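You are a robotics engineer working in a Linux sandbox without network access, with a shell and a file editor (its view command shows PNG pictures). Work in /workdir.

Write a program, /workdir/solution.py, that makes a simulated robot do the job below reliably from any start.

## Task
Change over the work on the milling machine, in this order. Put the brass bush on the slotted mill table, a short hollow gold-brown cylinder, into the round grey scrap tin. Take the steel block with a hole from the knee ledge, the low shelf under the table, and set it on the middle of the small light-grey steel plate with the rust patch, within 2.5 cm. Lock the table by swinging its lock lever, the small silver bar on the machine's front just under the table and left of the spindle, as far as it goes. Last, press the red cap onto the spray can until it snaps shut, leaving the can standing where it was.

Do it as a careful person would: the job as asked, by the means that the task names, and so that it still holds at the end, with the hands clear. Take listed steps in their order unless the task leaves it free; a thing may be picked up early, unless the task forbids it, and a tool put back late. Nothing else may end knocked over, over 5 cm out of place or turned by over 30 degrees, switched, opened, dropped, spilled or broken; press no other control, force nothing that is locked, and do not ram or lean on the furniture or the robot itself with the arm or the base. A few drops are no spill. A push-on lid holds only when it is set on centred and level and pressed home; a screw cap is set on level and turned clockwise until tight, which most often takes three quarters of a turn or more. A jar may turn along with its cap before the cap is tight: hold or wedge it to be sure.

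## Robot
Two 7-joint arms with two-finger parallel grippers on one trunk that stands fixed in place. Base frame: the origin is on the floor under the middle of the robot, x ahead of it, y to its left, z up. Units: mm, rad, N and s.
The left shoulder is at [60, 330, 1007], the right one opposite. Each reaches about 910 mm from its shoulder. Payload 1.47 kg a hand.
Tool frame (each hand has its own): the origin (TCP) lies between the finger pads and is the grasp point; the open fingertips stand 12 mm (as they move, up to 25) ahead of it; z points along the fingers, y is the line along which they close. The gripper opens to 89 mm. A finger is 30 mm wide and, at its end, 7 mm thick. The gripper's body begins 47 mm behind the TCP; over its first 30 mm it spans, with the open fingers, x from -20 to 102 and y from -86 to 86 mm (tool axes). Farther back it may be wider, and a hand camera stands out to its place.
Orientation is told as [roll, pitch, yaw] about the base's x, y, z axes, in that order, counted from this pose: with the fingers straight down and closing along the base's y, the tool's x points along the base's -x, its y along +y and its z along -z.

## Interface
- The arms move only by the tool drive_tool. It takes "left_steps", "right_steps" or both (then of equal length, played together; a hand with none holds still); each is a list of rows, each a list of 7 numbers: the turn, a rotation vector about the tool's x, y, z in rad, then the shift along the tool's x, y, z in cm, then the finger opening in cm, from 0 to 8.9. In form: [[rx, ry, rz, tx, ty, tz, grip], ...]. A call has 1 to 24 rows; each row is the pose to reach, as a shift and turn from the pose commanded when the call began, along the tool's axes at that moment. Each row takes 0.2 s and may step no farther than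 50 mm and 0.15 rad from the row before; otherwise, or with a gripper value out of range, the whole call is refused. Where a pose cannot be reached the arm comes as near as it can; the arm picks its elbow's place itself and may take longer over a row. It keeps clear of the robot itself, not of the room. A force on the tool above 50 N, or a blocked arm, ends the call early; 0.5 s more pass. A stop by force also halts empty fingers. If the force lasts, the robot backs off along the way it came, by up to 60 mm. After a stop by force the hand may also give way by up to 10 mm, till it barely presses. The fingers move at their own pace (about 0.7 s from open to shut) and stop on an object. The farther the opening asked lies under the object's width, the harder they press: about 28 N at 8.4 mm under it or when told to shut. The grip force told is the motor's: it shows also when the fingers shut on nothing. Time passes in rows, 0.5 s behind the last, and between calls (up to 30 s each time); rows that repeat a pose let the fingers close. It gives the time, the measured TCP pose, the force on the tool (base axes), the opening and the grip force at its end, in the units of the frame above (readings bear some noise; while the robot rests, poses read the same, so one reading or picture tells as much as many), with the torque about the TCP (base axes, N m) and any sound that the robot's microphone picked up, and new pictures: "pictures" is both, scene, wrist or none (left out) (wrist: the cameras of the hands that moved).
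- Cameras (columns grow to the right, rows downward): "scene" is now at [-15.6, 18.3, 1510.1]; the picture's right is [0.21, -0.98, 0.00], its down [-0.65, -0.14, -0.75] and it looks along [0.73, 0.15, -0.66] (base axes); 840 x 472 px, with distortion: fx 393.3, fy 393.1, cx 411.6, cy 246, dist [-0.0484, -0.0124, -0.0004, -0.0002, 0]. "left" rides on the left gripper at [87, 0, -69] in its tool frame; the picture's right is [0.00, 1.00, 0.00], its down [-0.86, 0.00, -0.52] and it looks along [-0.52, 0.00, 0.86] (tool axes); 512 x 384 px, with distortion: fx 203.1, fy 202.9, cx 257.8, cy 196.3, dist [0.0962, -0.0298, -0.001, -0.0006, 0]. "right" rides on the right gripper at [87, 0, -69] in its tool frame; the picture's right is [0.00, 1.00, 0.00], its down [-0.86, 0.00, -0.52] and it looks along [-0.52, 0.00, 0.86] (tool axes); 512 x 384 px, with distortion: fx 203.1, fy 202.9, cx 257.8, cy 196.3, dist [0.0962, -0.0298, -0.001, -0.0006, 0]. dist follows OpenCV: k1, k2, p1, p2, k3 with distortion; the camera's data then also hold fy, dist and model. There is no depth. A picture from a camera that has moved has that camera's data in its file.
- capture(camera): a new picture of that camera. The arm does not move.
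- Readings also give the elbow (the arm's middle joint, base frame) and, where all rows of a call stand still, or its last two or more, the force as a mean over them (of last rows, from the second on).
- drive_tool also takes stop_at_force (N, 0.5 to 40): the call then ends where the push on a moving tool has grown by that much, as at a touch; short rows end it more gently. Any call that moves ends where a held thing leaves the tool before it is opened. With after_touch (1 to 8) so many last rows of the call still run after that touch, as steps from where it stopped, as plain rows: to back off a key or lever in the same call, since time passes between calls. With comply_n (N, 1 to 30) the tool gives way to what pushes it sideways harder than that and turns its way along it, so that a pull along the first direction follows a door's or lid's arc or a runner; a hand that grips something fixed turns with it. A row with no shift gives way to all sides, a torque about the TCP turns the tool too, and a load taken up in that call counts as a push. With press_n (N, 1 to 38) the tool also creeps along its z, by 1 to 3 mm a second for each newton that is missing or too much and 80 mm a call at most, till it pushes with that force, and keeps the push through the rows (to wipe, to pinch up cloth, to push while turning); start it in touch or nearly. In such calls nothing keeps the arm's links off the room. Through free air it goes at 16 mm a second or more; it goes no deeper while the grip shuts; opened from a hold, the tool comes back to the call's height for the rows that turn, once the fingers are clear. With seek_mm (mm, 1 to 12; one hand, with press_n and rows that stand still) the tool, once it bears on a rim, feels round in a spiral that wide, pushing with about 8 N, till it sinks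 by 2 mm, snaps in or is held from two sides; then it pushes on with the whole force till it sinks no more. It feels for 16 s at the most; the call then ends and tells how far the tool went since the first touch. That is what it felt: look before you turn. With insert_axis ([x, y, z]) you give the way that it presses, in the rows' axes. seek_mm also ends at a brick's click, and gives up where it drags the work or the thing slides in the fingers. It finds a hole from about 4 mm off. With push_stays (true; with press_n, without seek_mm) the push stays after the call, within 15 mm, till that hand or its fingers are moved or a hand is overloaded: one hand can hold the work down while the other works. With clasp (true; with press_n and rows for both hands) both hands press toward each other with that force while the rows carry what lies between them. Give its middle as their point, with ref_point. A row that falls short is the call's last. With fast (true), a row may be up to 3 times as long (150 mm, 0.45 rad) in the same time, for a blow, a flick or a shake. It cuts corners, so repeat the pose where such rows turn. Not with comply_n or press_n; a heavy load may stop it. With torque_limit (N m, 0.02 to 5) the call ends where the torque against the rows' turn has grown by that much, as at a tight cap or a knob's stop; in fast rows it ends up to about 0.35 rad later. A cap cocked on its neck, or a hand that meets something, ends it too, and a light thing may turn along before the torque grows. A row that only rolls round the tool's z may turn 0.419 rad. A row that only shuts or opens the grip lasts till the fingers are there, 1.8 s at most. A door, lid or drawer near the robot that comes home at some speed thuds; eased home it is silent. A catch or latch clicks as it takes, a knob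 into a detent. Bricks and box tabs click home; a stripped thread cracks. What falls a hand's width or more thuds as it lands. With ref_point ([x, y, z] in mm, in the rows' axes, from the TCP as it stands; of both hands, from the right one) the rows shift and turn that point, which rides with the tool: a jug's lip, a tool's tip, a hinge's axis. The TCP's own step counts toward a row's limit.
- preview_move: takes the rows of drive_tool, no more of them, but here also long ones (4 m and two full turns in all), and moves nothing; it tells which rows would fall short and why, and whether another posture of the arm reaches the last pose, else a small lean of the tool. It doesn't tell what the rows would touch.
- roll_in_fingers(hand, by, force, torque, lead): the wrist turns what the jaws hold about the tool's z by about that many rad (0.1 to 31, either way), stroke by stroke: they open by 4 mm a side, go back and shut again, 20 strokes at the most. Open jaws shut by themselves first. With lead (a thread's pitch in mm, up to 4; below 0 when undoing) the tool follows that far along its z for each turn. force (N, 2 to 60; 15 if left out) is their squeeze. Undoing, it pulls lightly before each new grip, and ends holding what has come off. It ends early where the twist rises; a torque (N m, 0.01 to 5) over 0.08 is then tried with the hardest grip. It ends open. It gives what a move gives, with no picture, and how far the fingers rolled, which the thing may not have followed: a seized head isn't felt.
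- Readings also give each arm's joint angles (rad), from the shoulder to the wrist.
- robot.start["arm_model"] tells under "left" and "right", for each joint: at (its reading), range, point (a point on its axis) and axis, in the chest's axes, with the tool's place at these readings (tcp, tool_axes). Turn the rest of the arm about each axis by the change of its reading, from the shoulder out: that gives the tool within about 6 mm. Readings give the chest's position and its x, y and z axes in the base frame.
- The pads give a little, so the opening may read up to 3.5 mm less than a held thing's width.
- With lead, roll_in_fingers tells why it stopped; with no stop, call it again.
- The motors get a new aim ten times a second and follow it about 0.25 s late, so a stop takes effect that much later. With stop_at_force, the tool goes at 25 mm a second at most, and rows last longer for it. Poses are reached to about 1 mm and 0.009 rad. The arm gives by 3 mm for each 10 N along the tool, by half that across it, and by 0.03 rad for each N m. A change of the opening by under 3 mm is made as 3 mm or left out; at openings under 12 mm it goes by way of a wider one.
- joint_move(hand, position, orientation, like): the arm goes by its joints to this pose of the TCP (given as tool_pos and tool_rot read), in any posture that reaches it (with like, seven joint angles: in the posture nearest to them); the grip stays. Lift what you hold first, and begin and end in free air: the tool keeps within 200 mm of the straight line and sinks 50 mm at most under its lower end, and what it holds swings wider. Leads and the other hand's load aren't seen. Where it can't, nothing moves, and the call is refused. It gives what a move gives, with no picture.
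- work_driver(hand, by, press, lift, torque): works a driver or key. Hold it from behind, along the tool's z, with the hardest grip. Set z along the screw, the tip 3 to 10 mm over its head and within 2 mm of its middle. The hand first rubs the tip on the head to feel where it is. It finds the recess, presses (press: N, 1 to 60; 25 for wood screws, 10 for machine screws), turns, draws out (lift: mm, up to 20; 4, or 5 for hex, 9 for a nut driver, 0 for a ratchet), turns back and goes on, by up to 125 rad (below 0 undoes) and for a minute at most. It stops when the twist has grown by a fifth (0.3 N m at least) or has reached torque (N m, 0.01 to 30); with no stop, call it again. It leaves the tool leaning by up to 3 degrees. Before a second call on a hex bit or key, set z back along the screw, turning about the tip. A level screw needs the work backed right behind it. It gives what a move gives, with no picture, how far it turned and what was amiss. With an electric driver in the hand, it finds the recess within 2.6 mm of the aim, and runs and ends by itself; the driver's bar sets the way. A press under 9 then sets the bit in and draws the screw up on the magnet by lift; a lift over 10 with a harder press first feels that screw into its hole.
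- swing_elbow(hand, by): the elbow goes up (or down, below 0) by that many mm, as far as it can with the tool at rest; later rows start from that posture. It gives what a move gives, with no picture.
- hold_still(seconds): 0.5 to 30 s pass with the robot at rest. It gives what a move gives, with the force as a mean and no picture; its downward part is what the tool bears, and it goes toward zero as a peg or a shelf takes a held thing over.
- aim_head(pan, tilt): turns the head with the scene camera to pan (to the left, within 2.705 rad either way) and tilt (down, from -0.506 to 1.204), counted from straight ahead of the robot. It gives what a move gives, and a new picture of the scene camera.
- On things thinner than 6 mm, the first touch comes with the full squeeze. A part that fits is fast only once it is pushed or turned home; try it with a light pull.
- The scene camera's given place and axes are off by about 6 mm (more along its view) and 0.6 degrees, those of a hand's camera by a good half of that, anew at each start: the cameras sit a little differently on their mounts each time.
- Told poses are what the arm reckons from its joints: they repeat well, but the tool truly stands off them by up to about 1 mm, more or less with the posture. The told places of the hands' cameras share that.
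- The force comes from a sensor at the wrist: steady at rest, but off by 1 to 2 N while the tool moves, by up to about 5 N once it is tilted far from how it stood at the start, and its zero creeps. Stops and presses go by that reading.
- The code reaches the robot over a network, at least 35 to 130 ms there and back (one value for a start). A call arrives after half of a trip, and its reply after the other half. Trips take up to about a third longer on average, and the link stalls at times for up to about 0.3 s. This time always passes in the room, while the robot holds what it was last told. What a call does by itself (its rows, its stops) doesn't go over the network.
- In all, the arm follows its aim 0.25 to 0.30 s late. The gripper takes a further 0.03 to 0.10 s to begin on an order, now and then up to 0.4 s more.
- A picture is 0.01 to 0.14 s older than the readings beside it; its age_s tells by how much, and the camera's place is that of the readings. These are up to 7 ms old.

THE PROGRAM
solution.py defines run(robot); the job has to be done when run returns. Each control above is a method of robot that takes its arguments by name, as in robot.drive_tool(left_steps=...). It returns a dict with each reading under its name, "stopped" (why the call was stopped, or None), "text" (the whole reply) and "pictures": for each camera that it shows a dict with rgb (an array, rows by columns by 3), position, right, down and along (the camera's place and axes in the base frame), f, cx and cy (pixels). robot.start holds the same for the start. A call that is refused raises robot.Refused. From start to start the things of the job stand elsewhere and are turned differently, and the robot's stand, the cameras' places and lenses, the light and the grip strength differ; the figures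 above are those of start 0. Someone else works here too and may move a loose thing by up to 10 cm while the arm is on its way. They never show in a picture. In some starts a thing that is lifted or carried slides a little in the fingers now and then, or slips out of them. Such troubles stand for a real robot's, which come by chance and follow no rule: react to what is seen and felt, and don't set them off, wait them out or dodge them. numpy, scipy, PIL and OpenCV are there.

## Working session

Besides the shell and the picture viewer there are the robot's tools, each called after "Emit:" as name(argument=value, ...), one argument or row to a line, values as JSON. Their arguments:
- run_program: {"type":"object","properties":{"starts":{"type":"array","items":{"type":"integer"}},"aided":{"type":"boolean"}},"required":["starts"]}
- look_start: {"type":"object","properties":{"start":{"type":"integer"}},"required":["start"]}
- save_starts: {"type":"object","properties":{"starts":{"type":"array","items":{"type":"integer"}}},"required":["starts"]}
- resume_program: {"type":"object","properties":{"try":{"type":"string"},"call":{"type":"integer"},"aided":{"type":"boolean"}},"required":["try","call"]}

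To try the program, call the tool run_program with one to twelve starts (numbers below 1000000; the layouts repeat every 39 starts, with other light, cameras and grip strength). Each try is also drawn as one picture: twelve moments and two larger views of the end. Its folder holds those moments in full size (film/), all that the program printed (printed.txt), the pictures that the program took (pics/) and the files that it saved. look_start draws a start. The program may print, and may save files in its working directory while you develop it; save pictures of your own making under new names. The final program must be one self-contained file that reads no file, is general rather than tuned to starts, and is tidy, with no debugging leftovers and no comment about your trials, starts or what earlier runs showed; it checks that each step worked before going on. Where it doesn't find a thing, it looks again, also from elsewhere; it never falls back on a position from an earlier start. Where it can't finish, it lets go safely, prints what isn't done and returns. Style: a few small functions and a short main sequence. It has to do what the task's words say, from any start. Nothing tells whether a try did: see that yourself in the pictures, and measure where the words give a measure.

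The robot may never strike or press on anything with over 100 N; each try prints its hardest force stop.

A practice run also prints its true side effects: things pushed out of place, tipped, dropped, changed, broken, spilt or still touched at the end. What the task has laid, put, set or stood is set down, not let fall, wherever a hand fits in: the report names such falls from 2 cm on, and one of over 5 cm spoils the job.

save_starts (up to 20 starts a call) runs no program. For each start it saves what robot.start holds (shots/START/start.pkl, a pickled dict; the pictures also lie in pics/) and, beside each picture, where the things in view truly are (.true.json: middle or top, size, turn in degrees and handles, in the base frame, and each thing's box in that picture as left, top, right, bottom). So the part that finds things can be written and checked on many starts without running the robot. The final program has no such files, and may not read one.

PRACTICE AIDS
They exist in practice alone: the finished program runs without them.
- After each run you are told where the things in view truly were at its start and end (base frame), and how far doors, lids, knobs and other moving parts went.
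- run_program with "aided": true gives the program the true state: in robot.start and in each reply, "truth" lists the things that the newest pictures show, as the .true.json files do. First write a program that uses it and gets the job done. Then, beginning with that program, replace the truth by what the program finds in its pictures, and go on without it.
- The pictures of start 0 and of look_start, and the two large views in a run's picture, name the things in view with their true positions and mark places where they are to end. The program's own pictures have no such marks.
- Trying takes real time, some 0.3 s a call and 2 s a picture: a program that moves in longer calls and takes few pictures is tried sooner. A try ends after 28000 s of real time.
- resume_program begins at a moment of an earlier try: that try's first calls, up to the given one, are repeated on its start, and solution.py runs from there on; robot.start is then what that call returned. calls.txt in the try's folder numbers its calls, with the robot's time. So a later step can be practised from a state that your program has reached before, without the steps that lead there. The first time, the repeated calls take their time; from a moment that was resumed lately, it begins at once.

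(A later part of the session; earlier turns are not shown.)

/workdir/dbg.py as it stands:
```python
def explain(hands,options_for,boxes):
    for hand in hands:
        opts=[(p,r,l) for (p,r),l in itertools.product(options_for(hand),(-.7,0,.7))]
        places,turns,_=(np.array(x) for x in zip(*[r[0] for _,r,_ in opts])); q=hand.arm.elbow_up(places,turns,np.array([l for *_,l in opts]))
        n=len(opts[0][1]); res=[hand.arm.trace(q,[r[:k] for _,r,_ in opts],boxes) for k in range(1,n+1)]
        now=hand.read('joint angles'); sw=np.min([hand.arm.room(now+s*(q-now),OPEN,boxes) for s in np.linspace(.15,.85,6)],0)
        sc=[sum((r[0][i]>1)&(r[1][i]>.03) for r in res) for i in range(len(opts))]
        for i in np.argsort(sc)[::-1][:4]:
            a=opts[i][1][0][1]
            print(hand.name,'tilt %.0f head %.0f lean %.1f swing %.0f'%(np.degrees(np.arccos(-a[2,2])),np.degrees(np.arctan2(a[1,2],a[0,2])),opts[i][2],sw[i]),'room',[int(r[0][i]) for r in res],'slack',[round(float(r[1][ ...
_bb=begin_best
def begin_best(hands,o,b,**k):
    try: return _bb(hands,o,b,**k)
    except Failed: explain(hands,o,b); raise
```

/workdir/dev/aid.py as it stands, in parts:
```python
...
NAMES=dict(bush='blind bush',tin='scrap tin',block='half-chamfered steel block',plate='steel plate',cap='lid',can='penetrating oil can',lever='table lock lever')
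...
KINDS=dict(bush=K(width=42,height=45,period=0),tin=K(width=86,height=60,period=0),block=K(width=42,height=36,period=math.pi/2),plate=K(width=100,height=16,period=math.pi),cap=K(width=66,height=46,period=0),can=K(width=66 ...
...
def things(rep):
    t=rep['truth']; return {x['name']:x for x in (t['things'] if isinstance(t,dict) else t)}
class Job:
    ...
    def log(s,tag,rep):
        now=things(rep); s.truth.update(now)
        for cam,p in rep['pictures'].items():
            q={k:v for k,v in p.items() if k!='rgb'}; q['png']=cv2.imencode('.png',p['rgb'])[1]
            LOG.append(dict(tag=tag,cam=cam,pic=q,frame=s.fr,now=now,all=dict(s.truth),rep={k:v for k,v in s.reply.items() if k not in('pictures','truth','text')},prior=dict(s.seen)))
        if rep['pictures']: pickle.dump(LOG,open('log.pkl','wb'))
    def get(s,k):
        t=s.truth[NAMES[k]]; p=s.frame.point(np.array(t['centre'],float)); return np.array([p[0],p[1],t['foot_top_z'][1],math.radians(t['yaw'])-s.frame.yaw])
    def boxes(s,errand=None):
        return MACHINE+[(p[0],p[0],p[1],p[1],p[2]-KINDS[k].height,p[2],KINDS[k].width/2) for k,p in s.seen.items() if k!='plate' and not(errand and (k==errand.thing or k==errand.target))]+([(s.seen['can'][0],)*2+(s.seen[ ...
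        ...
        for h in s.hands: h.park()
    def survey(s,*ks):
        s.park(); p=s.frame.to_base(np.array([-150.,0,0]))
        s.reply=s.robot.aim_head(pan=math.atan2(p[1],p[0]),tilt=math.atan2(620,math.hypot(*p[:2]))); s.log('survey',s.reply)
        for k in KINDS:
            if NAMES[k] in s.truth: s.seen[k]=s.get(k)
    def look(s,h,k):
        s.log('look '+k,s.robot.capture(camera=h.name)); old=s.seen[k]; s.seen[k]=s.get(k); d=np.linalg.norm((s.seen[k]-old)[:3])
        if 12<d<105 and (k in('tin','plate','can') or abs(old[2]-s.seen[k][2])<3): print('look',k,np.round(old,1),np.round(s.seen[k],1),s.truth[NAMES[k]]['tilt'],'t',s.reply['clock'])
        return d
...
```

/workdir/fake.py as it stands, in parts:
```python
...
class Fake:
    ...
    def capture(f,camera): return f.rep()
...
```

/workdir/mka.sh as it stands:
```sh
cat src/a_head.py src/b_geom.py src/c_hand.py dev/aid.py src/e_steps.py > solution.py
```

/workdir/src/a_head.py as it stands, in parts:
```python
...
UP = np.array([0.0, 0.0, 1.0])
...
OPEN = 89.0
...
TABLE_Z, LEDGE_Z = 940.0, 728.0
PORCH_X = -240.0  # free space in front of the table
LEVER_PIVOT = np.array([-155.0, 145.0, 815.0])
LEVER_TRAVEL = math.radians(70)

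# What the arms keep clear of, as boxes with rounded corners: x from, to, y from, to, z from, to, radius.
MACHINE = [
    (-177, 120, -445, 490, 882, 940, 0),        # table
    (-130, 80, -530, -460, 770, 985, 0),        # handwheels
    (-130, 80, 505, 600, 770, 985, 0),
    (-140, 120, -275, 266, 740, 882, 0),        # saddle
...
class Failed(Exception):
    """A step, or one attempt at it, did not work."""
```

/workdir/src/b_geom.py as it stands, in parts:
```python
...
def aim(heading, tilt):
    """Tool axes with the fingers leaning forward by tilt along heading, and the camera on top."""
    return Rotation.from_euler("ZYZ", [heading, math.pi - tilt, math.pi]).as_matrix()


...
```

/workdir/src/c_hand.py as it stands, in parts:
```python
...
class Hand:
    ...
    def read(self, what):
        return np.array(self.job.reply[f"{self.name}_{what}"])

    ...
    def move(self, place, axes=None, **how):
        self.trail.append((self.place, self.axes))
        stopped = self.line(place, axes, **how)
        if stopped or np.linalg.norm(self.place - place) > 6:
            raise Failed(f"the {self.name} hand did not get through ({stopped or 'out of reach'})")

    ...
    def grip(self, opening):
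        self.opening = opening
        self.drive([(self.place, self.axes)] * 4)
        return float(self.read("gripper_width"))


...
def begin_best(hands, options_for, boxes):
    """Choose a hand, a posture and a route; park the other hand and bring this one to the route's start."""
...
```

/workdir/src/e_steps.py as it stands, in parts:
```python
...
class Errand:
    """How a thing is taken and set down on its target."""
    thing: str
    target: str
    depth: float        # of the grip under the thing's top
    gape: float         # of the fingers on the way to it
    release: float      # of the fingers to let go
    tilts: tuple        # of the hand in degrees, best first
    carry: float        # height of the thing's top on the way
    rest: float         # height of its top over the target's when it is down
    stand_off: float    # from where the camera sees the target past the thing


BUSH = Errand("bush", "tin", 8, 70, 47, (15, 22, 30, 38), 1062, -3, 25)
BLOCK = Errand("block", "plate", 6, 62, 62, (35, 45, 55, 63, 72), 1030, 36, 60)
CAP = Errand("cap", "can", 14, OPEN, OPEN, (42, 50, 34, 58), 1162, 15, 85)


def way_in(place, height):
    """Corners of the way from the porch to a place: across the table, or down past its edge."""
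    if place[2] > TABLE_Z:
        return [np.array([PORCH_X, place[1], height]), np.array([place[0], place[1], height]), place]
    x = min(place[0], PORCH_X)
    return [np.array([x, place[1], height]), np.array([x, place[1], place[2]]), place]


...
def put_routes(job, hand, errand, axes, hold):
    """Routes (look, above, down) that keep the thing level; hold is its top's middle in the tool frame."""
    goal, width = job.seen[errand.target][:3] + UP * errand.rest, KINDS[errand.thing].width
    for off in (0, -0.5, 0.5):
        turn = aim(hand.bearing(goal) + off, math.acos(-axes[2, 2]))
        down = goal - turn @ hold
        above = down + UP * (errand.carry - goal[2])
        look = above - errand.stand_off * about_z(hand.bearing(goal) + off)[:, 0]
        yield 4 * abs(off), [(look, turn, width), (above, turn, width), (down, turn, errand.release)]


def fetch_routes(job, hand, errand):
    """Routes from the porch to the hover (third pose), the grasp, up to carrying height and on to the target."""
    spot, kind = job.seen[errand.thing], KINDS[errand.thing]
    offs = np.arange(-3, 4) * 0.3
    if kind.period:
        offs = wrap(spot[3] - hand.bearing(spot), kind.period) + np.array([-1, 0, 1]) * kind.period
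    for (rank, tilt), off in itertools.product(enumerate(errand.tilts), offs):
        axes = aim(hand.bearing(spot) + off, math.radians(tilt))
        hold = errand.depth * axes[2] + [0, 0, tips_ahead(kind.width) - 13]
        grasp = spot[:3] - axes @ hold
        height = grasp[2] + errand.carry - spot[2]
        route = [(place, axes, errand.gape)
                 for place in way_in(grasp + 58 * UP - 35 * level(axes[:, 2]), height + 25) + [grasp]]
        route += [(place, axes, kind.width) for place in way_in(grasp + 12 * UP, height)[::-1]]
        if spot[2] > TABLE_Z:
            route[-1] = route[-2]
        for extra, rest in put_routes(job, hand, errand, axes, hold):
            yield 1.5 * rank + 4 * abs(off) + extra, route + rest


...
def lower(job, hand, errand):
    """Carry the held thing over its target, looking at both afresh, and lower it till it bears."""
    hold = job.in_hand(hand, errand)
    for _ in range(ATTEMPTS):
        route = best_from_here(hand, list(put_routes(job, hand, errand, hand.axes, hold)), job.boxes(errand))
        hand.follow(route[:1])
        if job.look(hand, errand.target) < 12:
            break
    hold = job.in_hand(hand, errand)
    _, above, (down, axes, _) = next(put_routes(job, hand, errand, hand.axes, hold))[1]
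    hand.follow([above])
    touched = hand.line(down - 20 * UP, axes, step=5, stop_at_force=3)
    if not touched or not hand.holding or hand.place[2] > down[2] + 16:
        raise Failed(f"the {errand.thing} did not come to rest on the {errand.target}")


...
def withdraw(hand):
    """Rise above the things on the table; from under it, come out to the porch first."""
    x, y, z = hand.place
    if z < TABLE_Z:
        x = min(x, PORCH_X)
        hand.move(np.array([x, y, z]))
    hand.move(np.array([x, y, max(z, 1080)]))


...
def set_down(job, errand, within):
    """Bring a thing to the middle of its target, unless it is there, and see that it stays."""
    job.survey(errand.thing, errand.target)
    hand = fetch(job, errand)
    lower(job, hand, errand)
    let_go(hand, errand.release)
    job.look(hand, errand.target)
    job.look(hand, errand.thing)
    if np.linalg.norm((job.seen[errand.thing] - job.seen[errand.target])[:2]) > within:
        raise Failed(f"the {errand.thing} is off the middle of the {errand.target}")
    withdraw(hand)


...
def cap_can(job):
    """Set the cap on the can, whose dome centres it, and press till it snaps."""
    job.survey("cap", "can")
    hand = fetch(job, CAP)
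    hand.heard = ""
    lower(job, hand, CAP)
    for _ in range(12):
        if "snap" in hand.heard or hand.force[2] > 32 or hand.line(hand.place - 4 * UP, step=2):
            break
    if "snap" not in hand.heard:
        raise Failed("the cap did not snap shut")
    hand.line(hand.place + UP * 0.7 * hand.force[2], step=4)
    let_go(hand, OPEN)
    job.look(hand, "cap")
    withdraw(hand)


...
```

View /workdir/v/a.png

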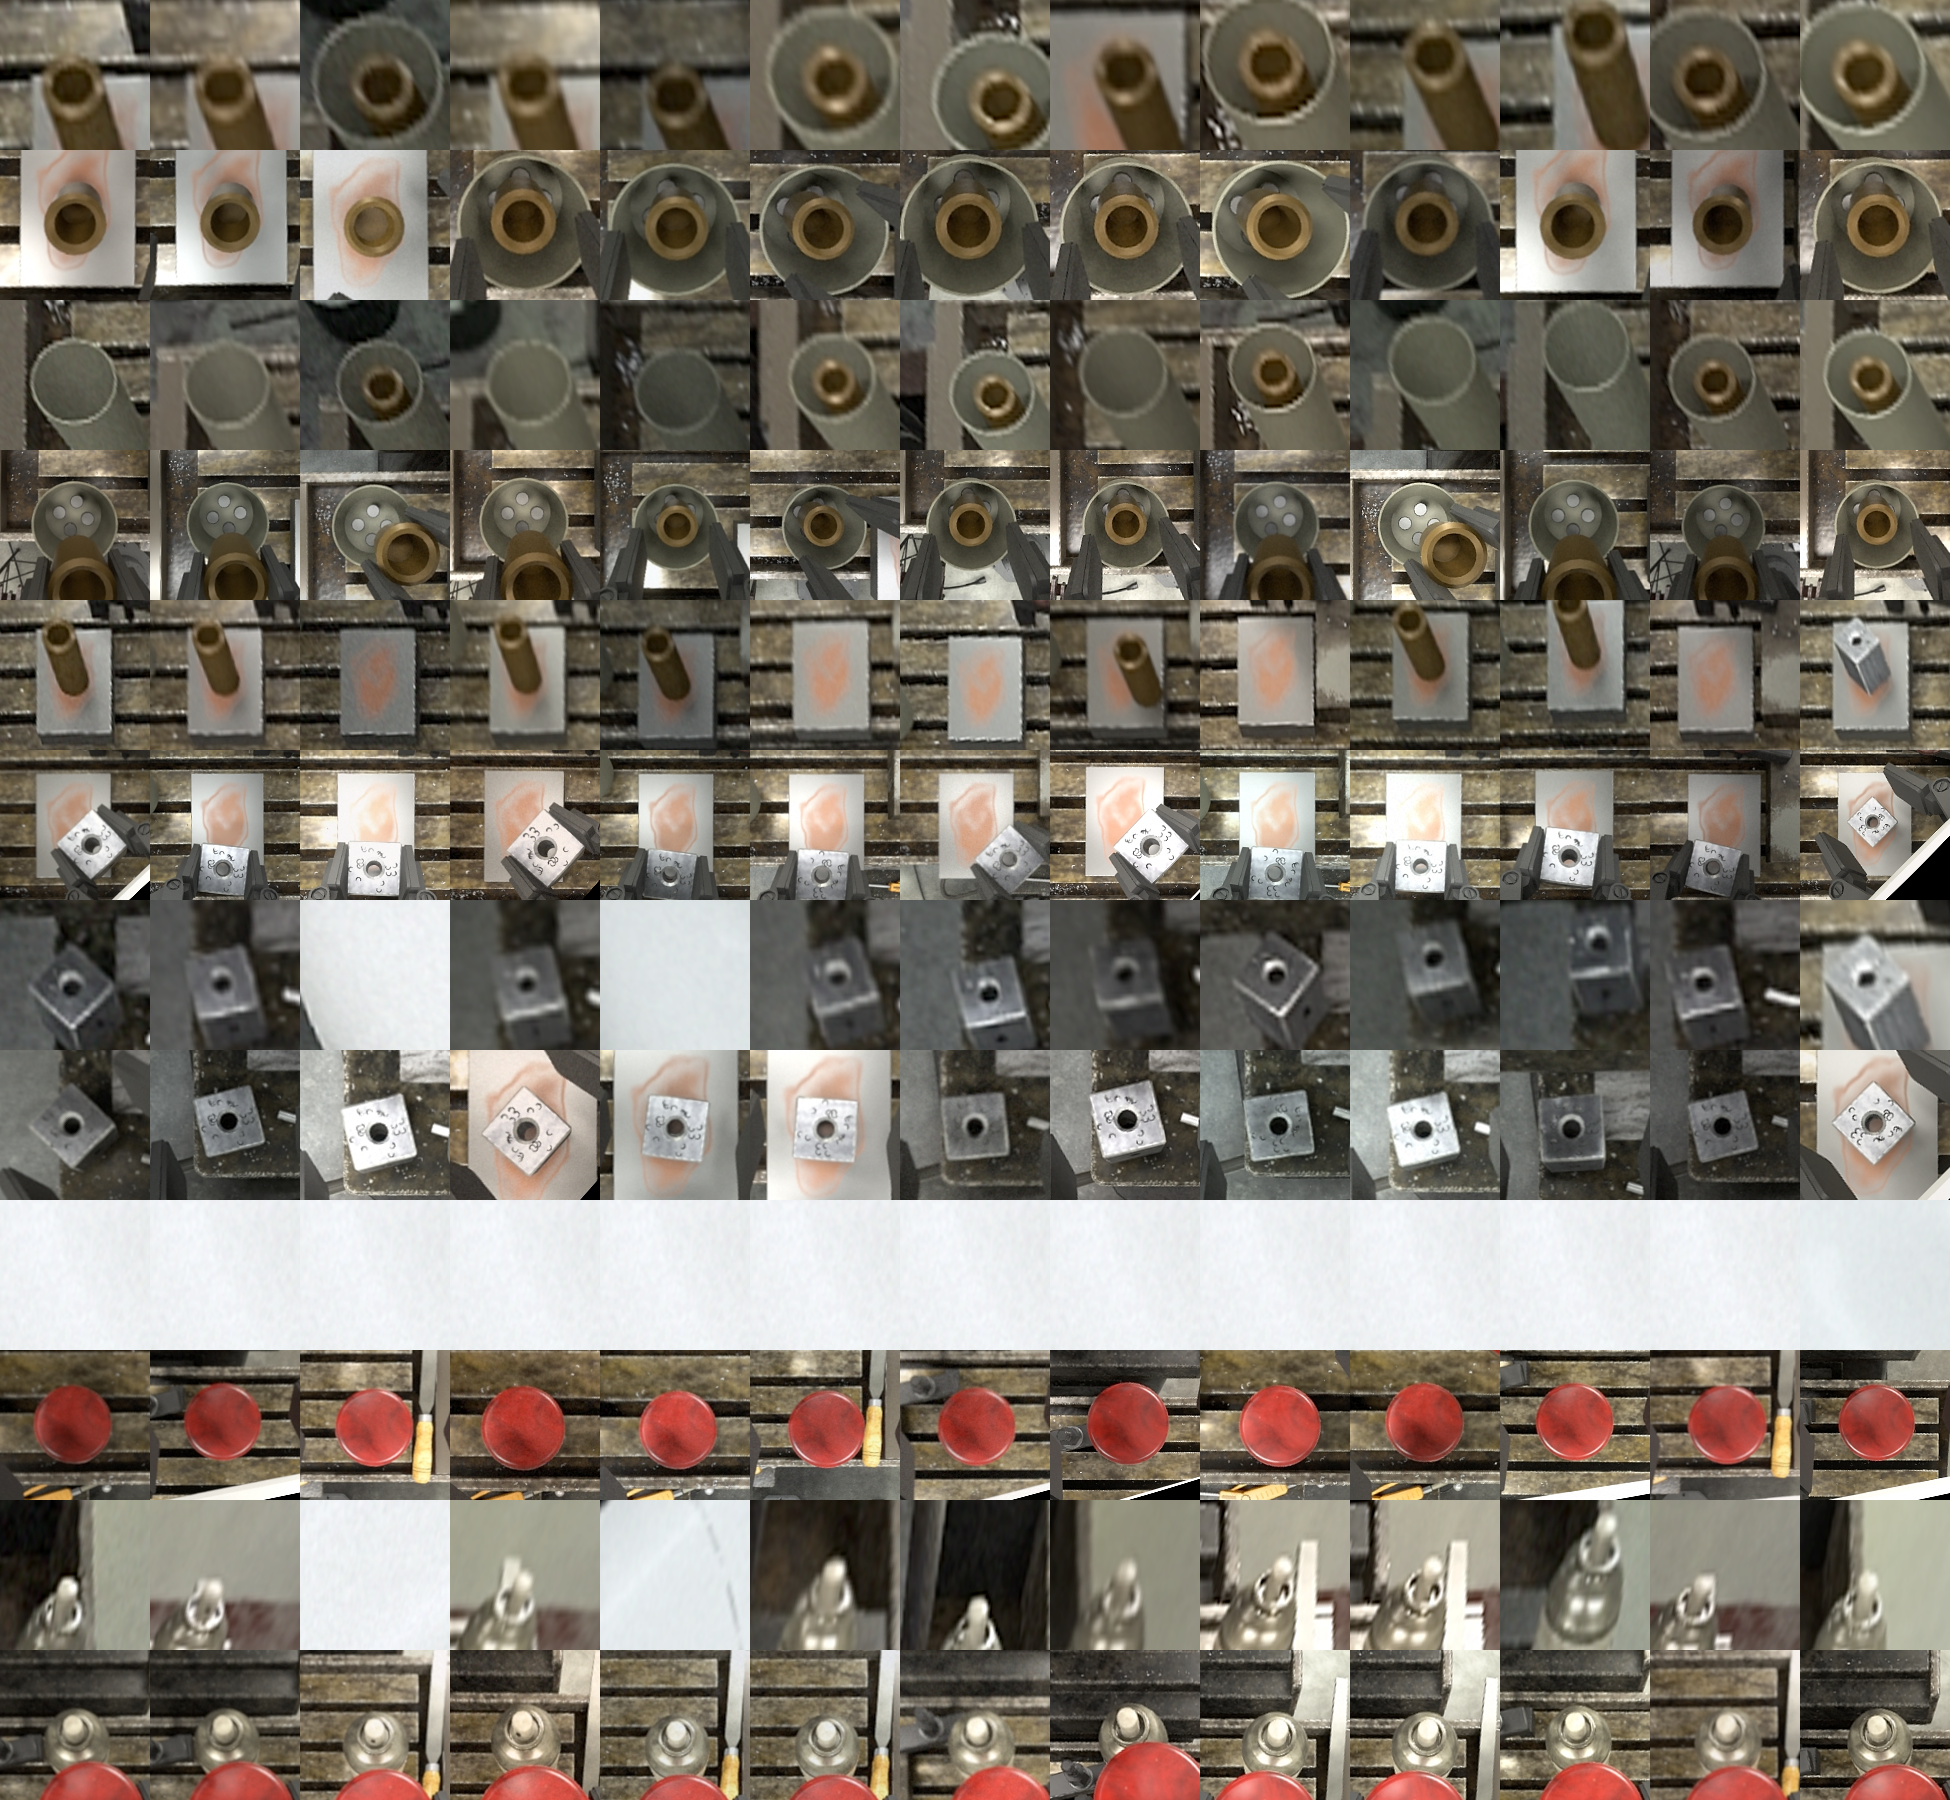

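```bash
cd /workdir && python - <<'EOF'
import re
p='src/a_head.py'; s=open(p).read()
s=s.replace('''PORCH_X = -240.0  # free space in front of the table
''','''PORCH_X = -240.0  # free space in front of the table
SHAFT_Y = 124.0  # where the hand goes up and down there, so that what it lifts stays over a bare part of the ledge
''')
s=s.replace('''LEVER_TRAVEL = math.radians(70)
''','''LEVER_TRAVEL = math.radians(70)

# Where a hand goes to look over the table and the ledge.
LEFT, MIDDLE, RIGHT = ((PORCH_X, y, 1150) for y in (260, 30, -220))
FAR_LEFT, FAR_RIGHT = (PORCH_X, 380, 1120), (PORCH_X, -320, 1180)
LEDGE, LEDGE_RIGHT = (-300, 130, 920), (-300, 30, 900)
''')
open(p,'w').write(s)
p='src/e_steps.py'; s=open(p).read()
s=s.replace('''    x = min(place[0], PORCH_X)
    return [np.array([x, place[1], height]), np.array([x, place[1], place[2]]), place]
''','''    return [np.array([PORCH_X, SHAFT_Y, height]), np.array([PORCH_X, SHAFT_Y, place[2]]), place]
''')
s=s.replace("way_in(grasp + 12 * UP, height)","way_in(grasp + 18 * UP, height)")
s=s.replace('''    x, y, z = hand.place
    if z < TABLE_Z:
        x = min(x, PORCH_X)
        hand.move(np.array([x, y, z]))
    hand.move(np.array([x, y, max(z, 1080)]))
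''','''    place = hand.place
    corners = way_in(place, max(place[2], 1080))
    for corner in corners[1:2] if place[2] > TABLE_Z else corners[1::-1]:
        hand.move(corner)
''')
s=s.replace('''    stand_off: float    # from where the camera sees the target past the thing
''','''    stand_off: float    # from where the camera sees the target past the thing
    views: tuple        # from where to look for both
''')
s=s.replace('''BUSH = Errand("bush", "tin", 8, 70, 47, (15, 22, 30, 38), 1062, -3, 25)
BLOCK = Errand("block", "plate", 6, 62, 62, (35, 45, 55, 63, 72), 1030, 36, 60)
CAP = Errand("cap", "can", 14, OPEN, OPEN, (42, 50, 34, 58), 1162, 15, 85)
''','''BUSH = Errand("bush", "tin", 8, 70, 47, (15, 22, 30, 38), 1062, -3, 25, (RIGHT, LEFT, FAR_LEFT, MIDDLE))
BLOCK = Errand("block", "plate", 9, 62, 62, (35, 45, 55, 63, 72), 1030, 36, 60, (LEFT, LEDGE, LEDGE_RIGHT, MIDDLE))
CAP = Errand("cap", "can", 14, OPEN, OPEN, (42, 50, 34, 58), 1162, 15, 95, (RIGHT, FAR_RIGHT, MIDDLE, LEFT))
''')
s=s.replace('''def way_in(place, height):''','''def view_routes(place):
    for heading, tilt in itertools.product((0, -0.4, 0.4, -0.8, 0.8), (55, 45, 35)):
        yield 8 * abs(heading) + (55 - tilt) / 4, [(np.array(place, float), aim(heading, math.radians(tilt)), OPEN)]


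def survey(job, errand):
    """Look from one place after another till the thing and its target have both been seen."""
    missing = {errand.thing, errand.target}
    for place in errand.views:
        hand, _ = begin_best(job.hands, lambda hand: view_routes(place), job.boxes())
        hand.grip(OPEN)
        missing -= job.scan(hand)
        if not missing:
            return
    raise Failed("did not find the " + " and the ".join(sorted(missing)))


def way_in(place, height):''')
s=s.replace('job.survey(errand.thing, errand.target)','survey(job, errand)').replace('job.survey("cap", "can")','survey(job, CAP)')
open(p,'w').write(s)
p='dev/aid.py'; s=open(p).read()
a=s.index('    def survey'); b=s.index('    def look')
s=s[:a]+'''    def scan(s,h):
        rep=s.robot.capture(camera=h.name); s.log('scan',rep); found=set(); now=things(rep); y=h.place[1]
        for k in KINDS:
            if NAMES[k] in now and abs(s.get(k)[1]-y)<260 and (s.get(k)[2]<900)==(h.place[2]<1000): s.seen[k]=s.get(k); found.add(k)
        return found
'''+s[b:]
open(p,'w').write(s)
EOF
sh mka.sh; cat t3.py; python t3.py 0 3 7 20 25 2>&1 | tail -20
```

```text
import sys,time
exec(open('solution.py').read())
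from fake import Fake
exec(open("dbg.py").read())
def lower2(job,hand,errand):
    try: _lower(job,hand,errand)
    except Failed as e:
        if 'come to rest' not in str(e): raise
    hand.move(hand.place+20*UP); hand.heard='snap'
    t=job.robot.t[NAMES[errand.thing]]; g=job.robot.t[NAMES[errand.target]]; t['centre']=g['centre']; t['foot_top_z']=[0,g['foot_top_z'][1]+errand.rest]; job.truth[NAMES[errand.thing]]=t
    print(errand.thing,hand.name,'tilt %.0f'%np.degrees(np.arccos(-hand.axes[2,2])),end='; ')
push_home=lambda *a,**k:None
_lower=lower; lower=lower2
_g=Hand.grip
def g2(s,o): _g(s,o); return 59 if s.place[1]<0 else 42
Hand.grip=g2
Job.see_lever=lambda s,h:(print(h.name,end=' '),(LEVER_PIVOT,1.22))[1]
def print_(*a,**k):
    if a and a[0]!='look': _p(*a,**k)
_p=print; print=print_
ATTEMPTS=2
_w=Arm.way
def w2(s,a,b,boxes,v=0):
    r=_w(s,a,b,boxes,v)
    if r is not None:
        q=np.vstack([a,r]); ro=np.concatenate([s.room(np.linspace(x,y,8),89,boxes) for x,y in zip(q,q[1:])]); print("[%d:%d,%d,%d]"%(len(r),ro[0],ro.min(),ro[-1]),end="")
    return r
Arm.way=w2
for s in map(int,sys.argv[1:]):
    t=time.time(); print('start',s,end=': ')
    try: run(Fake(s))
    except Failed as e: print('FAILED',e)
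    print('   ',round(time.time()-t),'s')
start 0: [4:166,96,127][1:154,78,137][2:137,64,115][1:115,91,91]bush left tilt 15; [2:72,56,115][2:115,115,177][5:127,94,102][1:102,79,109]block right tilt 55; [1:31,31,124]right right [2:135,121,140][1:140,90,90]cap right tilt 50; [2:42,34,127]All done.
    8 s
start 3: [4:105,79,127][1:172,74,127][2:127,65,90][1:90,90,92]bush left tilt 15; [2:72,70,90][2:90,90,177][5:127,31,31][2:31,31,102]block right tilt 63; [4:35,35,62]right right [2:70,70,140][1:140,92,92]cap right tilt 50; [2:42,32,127]All done.
    7 s
start 7: [2:172,172,193][2:91,32,32][3:32,32,134][1:134,83,83]bush right tilt 15; [2:34,34,134][1:134,109,112][1:112,90,118]block right tilt 45; [6:50,38,110][3:193,97,97]left left [3:98,98,193][3:110,32,32][1:32,32,68]cap right tilt 50; [2:42,31,110]All done.
    9 s
start 20: [2:177,177,193][3:40,34,34][3:34,34,134][1:134,113,113]bush right tilt 30; [2:58,55,134][1:134,112,112][1:112,86,115]block right tilt 45; [6:39,18,84][3:193,86,118]left left [2:137,44,44][2:44,44,193][4:84,44,80]cap right tilt 50; [2:42,39,84]All done.
    9 s
start 25: [3:106,100,127][2:210,69,137][2:137,64,115][1:115,86,86]bush left tilt 15; [1:42,42,115][2:115,115,178][5:127,94,102][1:102,89,116]block right tilt 63; [4:-12,-12,124]right right [2:135,121,140][1:140,90,90]cap right tilt 50; [2:42,33,127]All done.
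    6 s
```

```bash
cd /workdir && python - <<'EOF'
p='src/e_steps.py'; s=open(p).read()
s=s.replace('''"""Routes (look, above, down) that''','''"""Routes (look, above, down, clear) that''')
s=s.replace('''        yield 4 * abs(off), [(look, turn, width), (above, turn, width), (down, turn, errand.release)]
''','''        clear = down + UP * max(60, CLEAR_Z - down[2])
        yield 4 * abs(off), [(look, turn, width), (above, turn, width),
                             (down, turn, errand.release), (clear, turn, errand.release)]
''')
s=s.replace("_, above, (down, axes, _) = next(","_, above, (down, axes, _), _ = next(")
s=s.replace("max(place[2], 1080)","max(place[2], CLEAR_Z)")
open(p,'w').write(s)
p='src/a_head.py'; s=open(p).read()
s=s.replace('''PORCH_X = -240.0''','''CLEAR_Z = 1070.0  # above the low things on the table
PORCH_X = -240.0''')
open(p,'w').write(s)
s=open('t3.py').read()
s=s.replace("hand.move(hand.place+20*UP); hand.heard","hand.move(hand.place+20*UP if errand is not CAP else hand.place+20*UP); hand.heard")
s=s.replace("for s in map","""_c=costs
def costs(hand,o,j,b):
    p=_c(hand,o,j,b)
    if len(o)>20 and len({tuple(x) for x in j})>1: print('<%s %.1f>'%(hand.name[0],p.min()),end='')
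    return p
for s in map""")
open('t3.py','w').write(s)
EOF
sh mka.sh; python t3.py 0 3 25 1 2 4 2>&1 | tail -20
```

```text
start 0: <l 0.0><r 0.0>[4:166,96,127][1:154,78,137]<l 0.0><r 3.2>[2:137,64,115]<l 0.0><r inf>[1:115,91,91]bush left tilt 15; <l 0.0><r 3.2>[2:62,61,115]<l 1.2><r 0.0>[2:115,115,177][5:127,94,102]<l 8.8><r 9.0>[1:102,79,109]block right tilt 55; [1:31,31,124]right right <l 0.0><r 0.0>[2:132,122,140]<l inf><r 1.9>[1:140,90,90]cap right tilt 50; [2:42,34,127]All done.
    8 s
start 3: <l 0.0><r 0.0>[4:105,79,127][1:172,74,127]<l 0.0><r 3.2>[2:127,65,90]<l 0.0><r inf>[1:90,90,92]bush left tilt 15; <l 0.0><r 3.2>[2:62,62,90]<l 6.4><r 0.0>[2:90,90,177][5:127,31,31]<l 16.0><r 6.7>[2:31,31,102]block right tilt 63; [4:35,35,62]right right <l 0.0><r 0.0>[2:66,66,140]<l 5.1><r 1.9>[1:140,92,92]cap right tilt 50; [2:42,32,127]All done.
    7 s
start 25: <l 0.0><r 0.0>[3:106,100,127][2:210,69,137]<l 0.0><r 3.2>[2:137,64,115]<l 0.0><r inf>[1:115,86,86]bush left tilt 15; <l 0.0><r 3.2>[1:51,51,115]<l 1.2><r 0.0>[2:115,115,178][5:127,94,102]<l 7.5><r 7.9>[1:102,89,116]block right tilt 45; [3:-12,-12,124]right right <l 0.0><r 0.0>[2:132,122,140]<l 7.1><r 1.9>[1:140,90,90]cap right tilt 50; [2:42,33,127]All done.
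    7 s
start 1: <l 0.0><r 0.0>[3:114,98,127][2:218,77,137]<l 0.0><r 3.2>[2:137,64,115]<l 0.0><r inf>[1:115,91,91]bush left tilt 15; <l 0.0><r 3.2>[1:62,62,115]<l 1.2><r 0.0>[2:115,115,177][5:127,94,102]<l 9.0><r 4.7>[2:102,74,105]block right tilt 55; [2:29,29,124]right right <l 0.0><r 0.0>[2:132,122,140]<l inf><r 2.5>[1:140,90,90]cap right tilt 50; [2:42,35,127]All done.
    6 s
start 2: <l 0.0><r 0.0>[4:168,96,127][1:137,65,137]<l 0.0><r 3.2>[2:132,64,115]<l 0.0><r inf>[1:115,94,94]bush left tilt 15; <l 0.0><r 3.2>[2:62,53,115]<l 1.2><r 0.0>[2:115,115,178][5:127,94,102]<l 4.3><r 4.8>[1:102,88,115]block right tilt 45; [2:49,49,124]right right <l 0.0><r 0.0>[2:132,122,132]<l 4.9><r 1.9>[1:132,90,90]cap right tilt 50; [2:42,32,127]All done.
    8 s
start 4: <l 0.0><r 0.0>[3:191,57,127][1:203,90,140]<l 0.0><r 3.2>[2:111,65,134]<l 1.5><r inf>[1:134,122,122]bush left tilt 22; <l 0.0><r 3.2>[2:61,46,134]<l 0.0><r 0.0>[2:134,89,112]<l 4.2><r 6.7>[2:112,78,115]block left tilt 45; [2:73,69,178][5:127,124,124]right right <l 0.0><r 0.0>[2:133,111,111]<l inf><r 1.9>[1:111,90,90]cap right tilt 50; [2:42,32,127]All done.
    8 s
```

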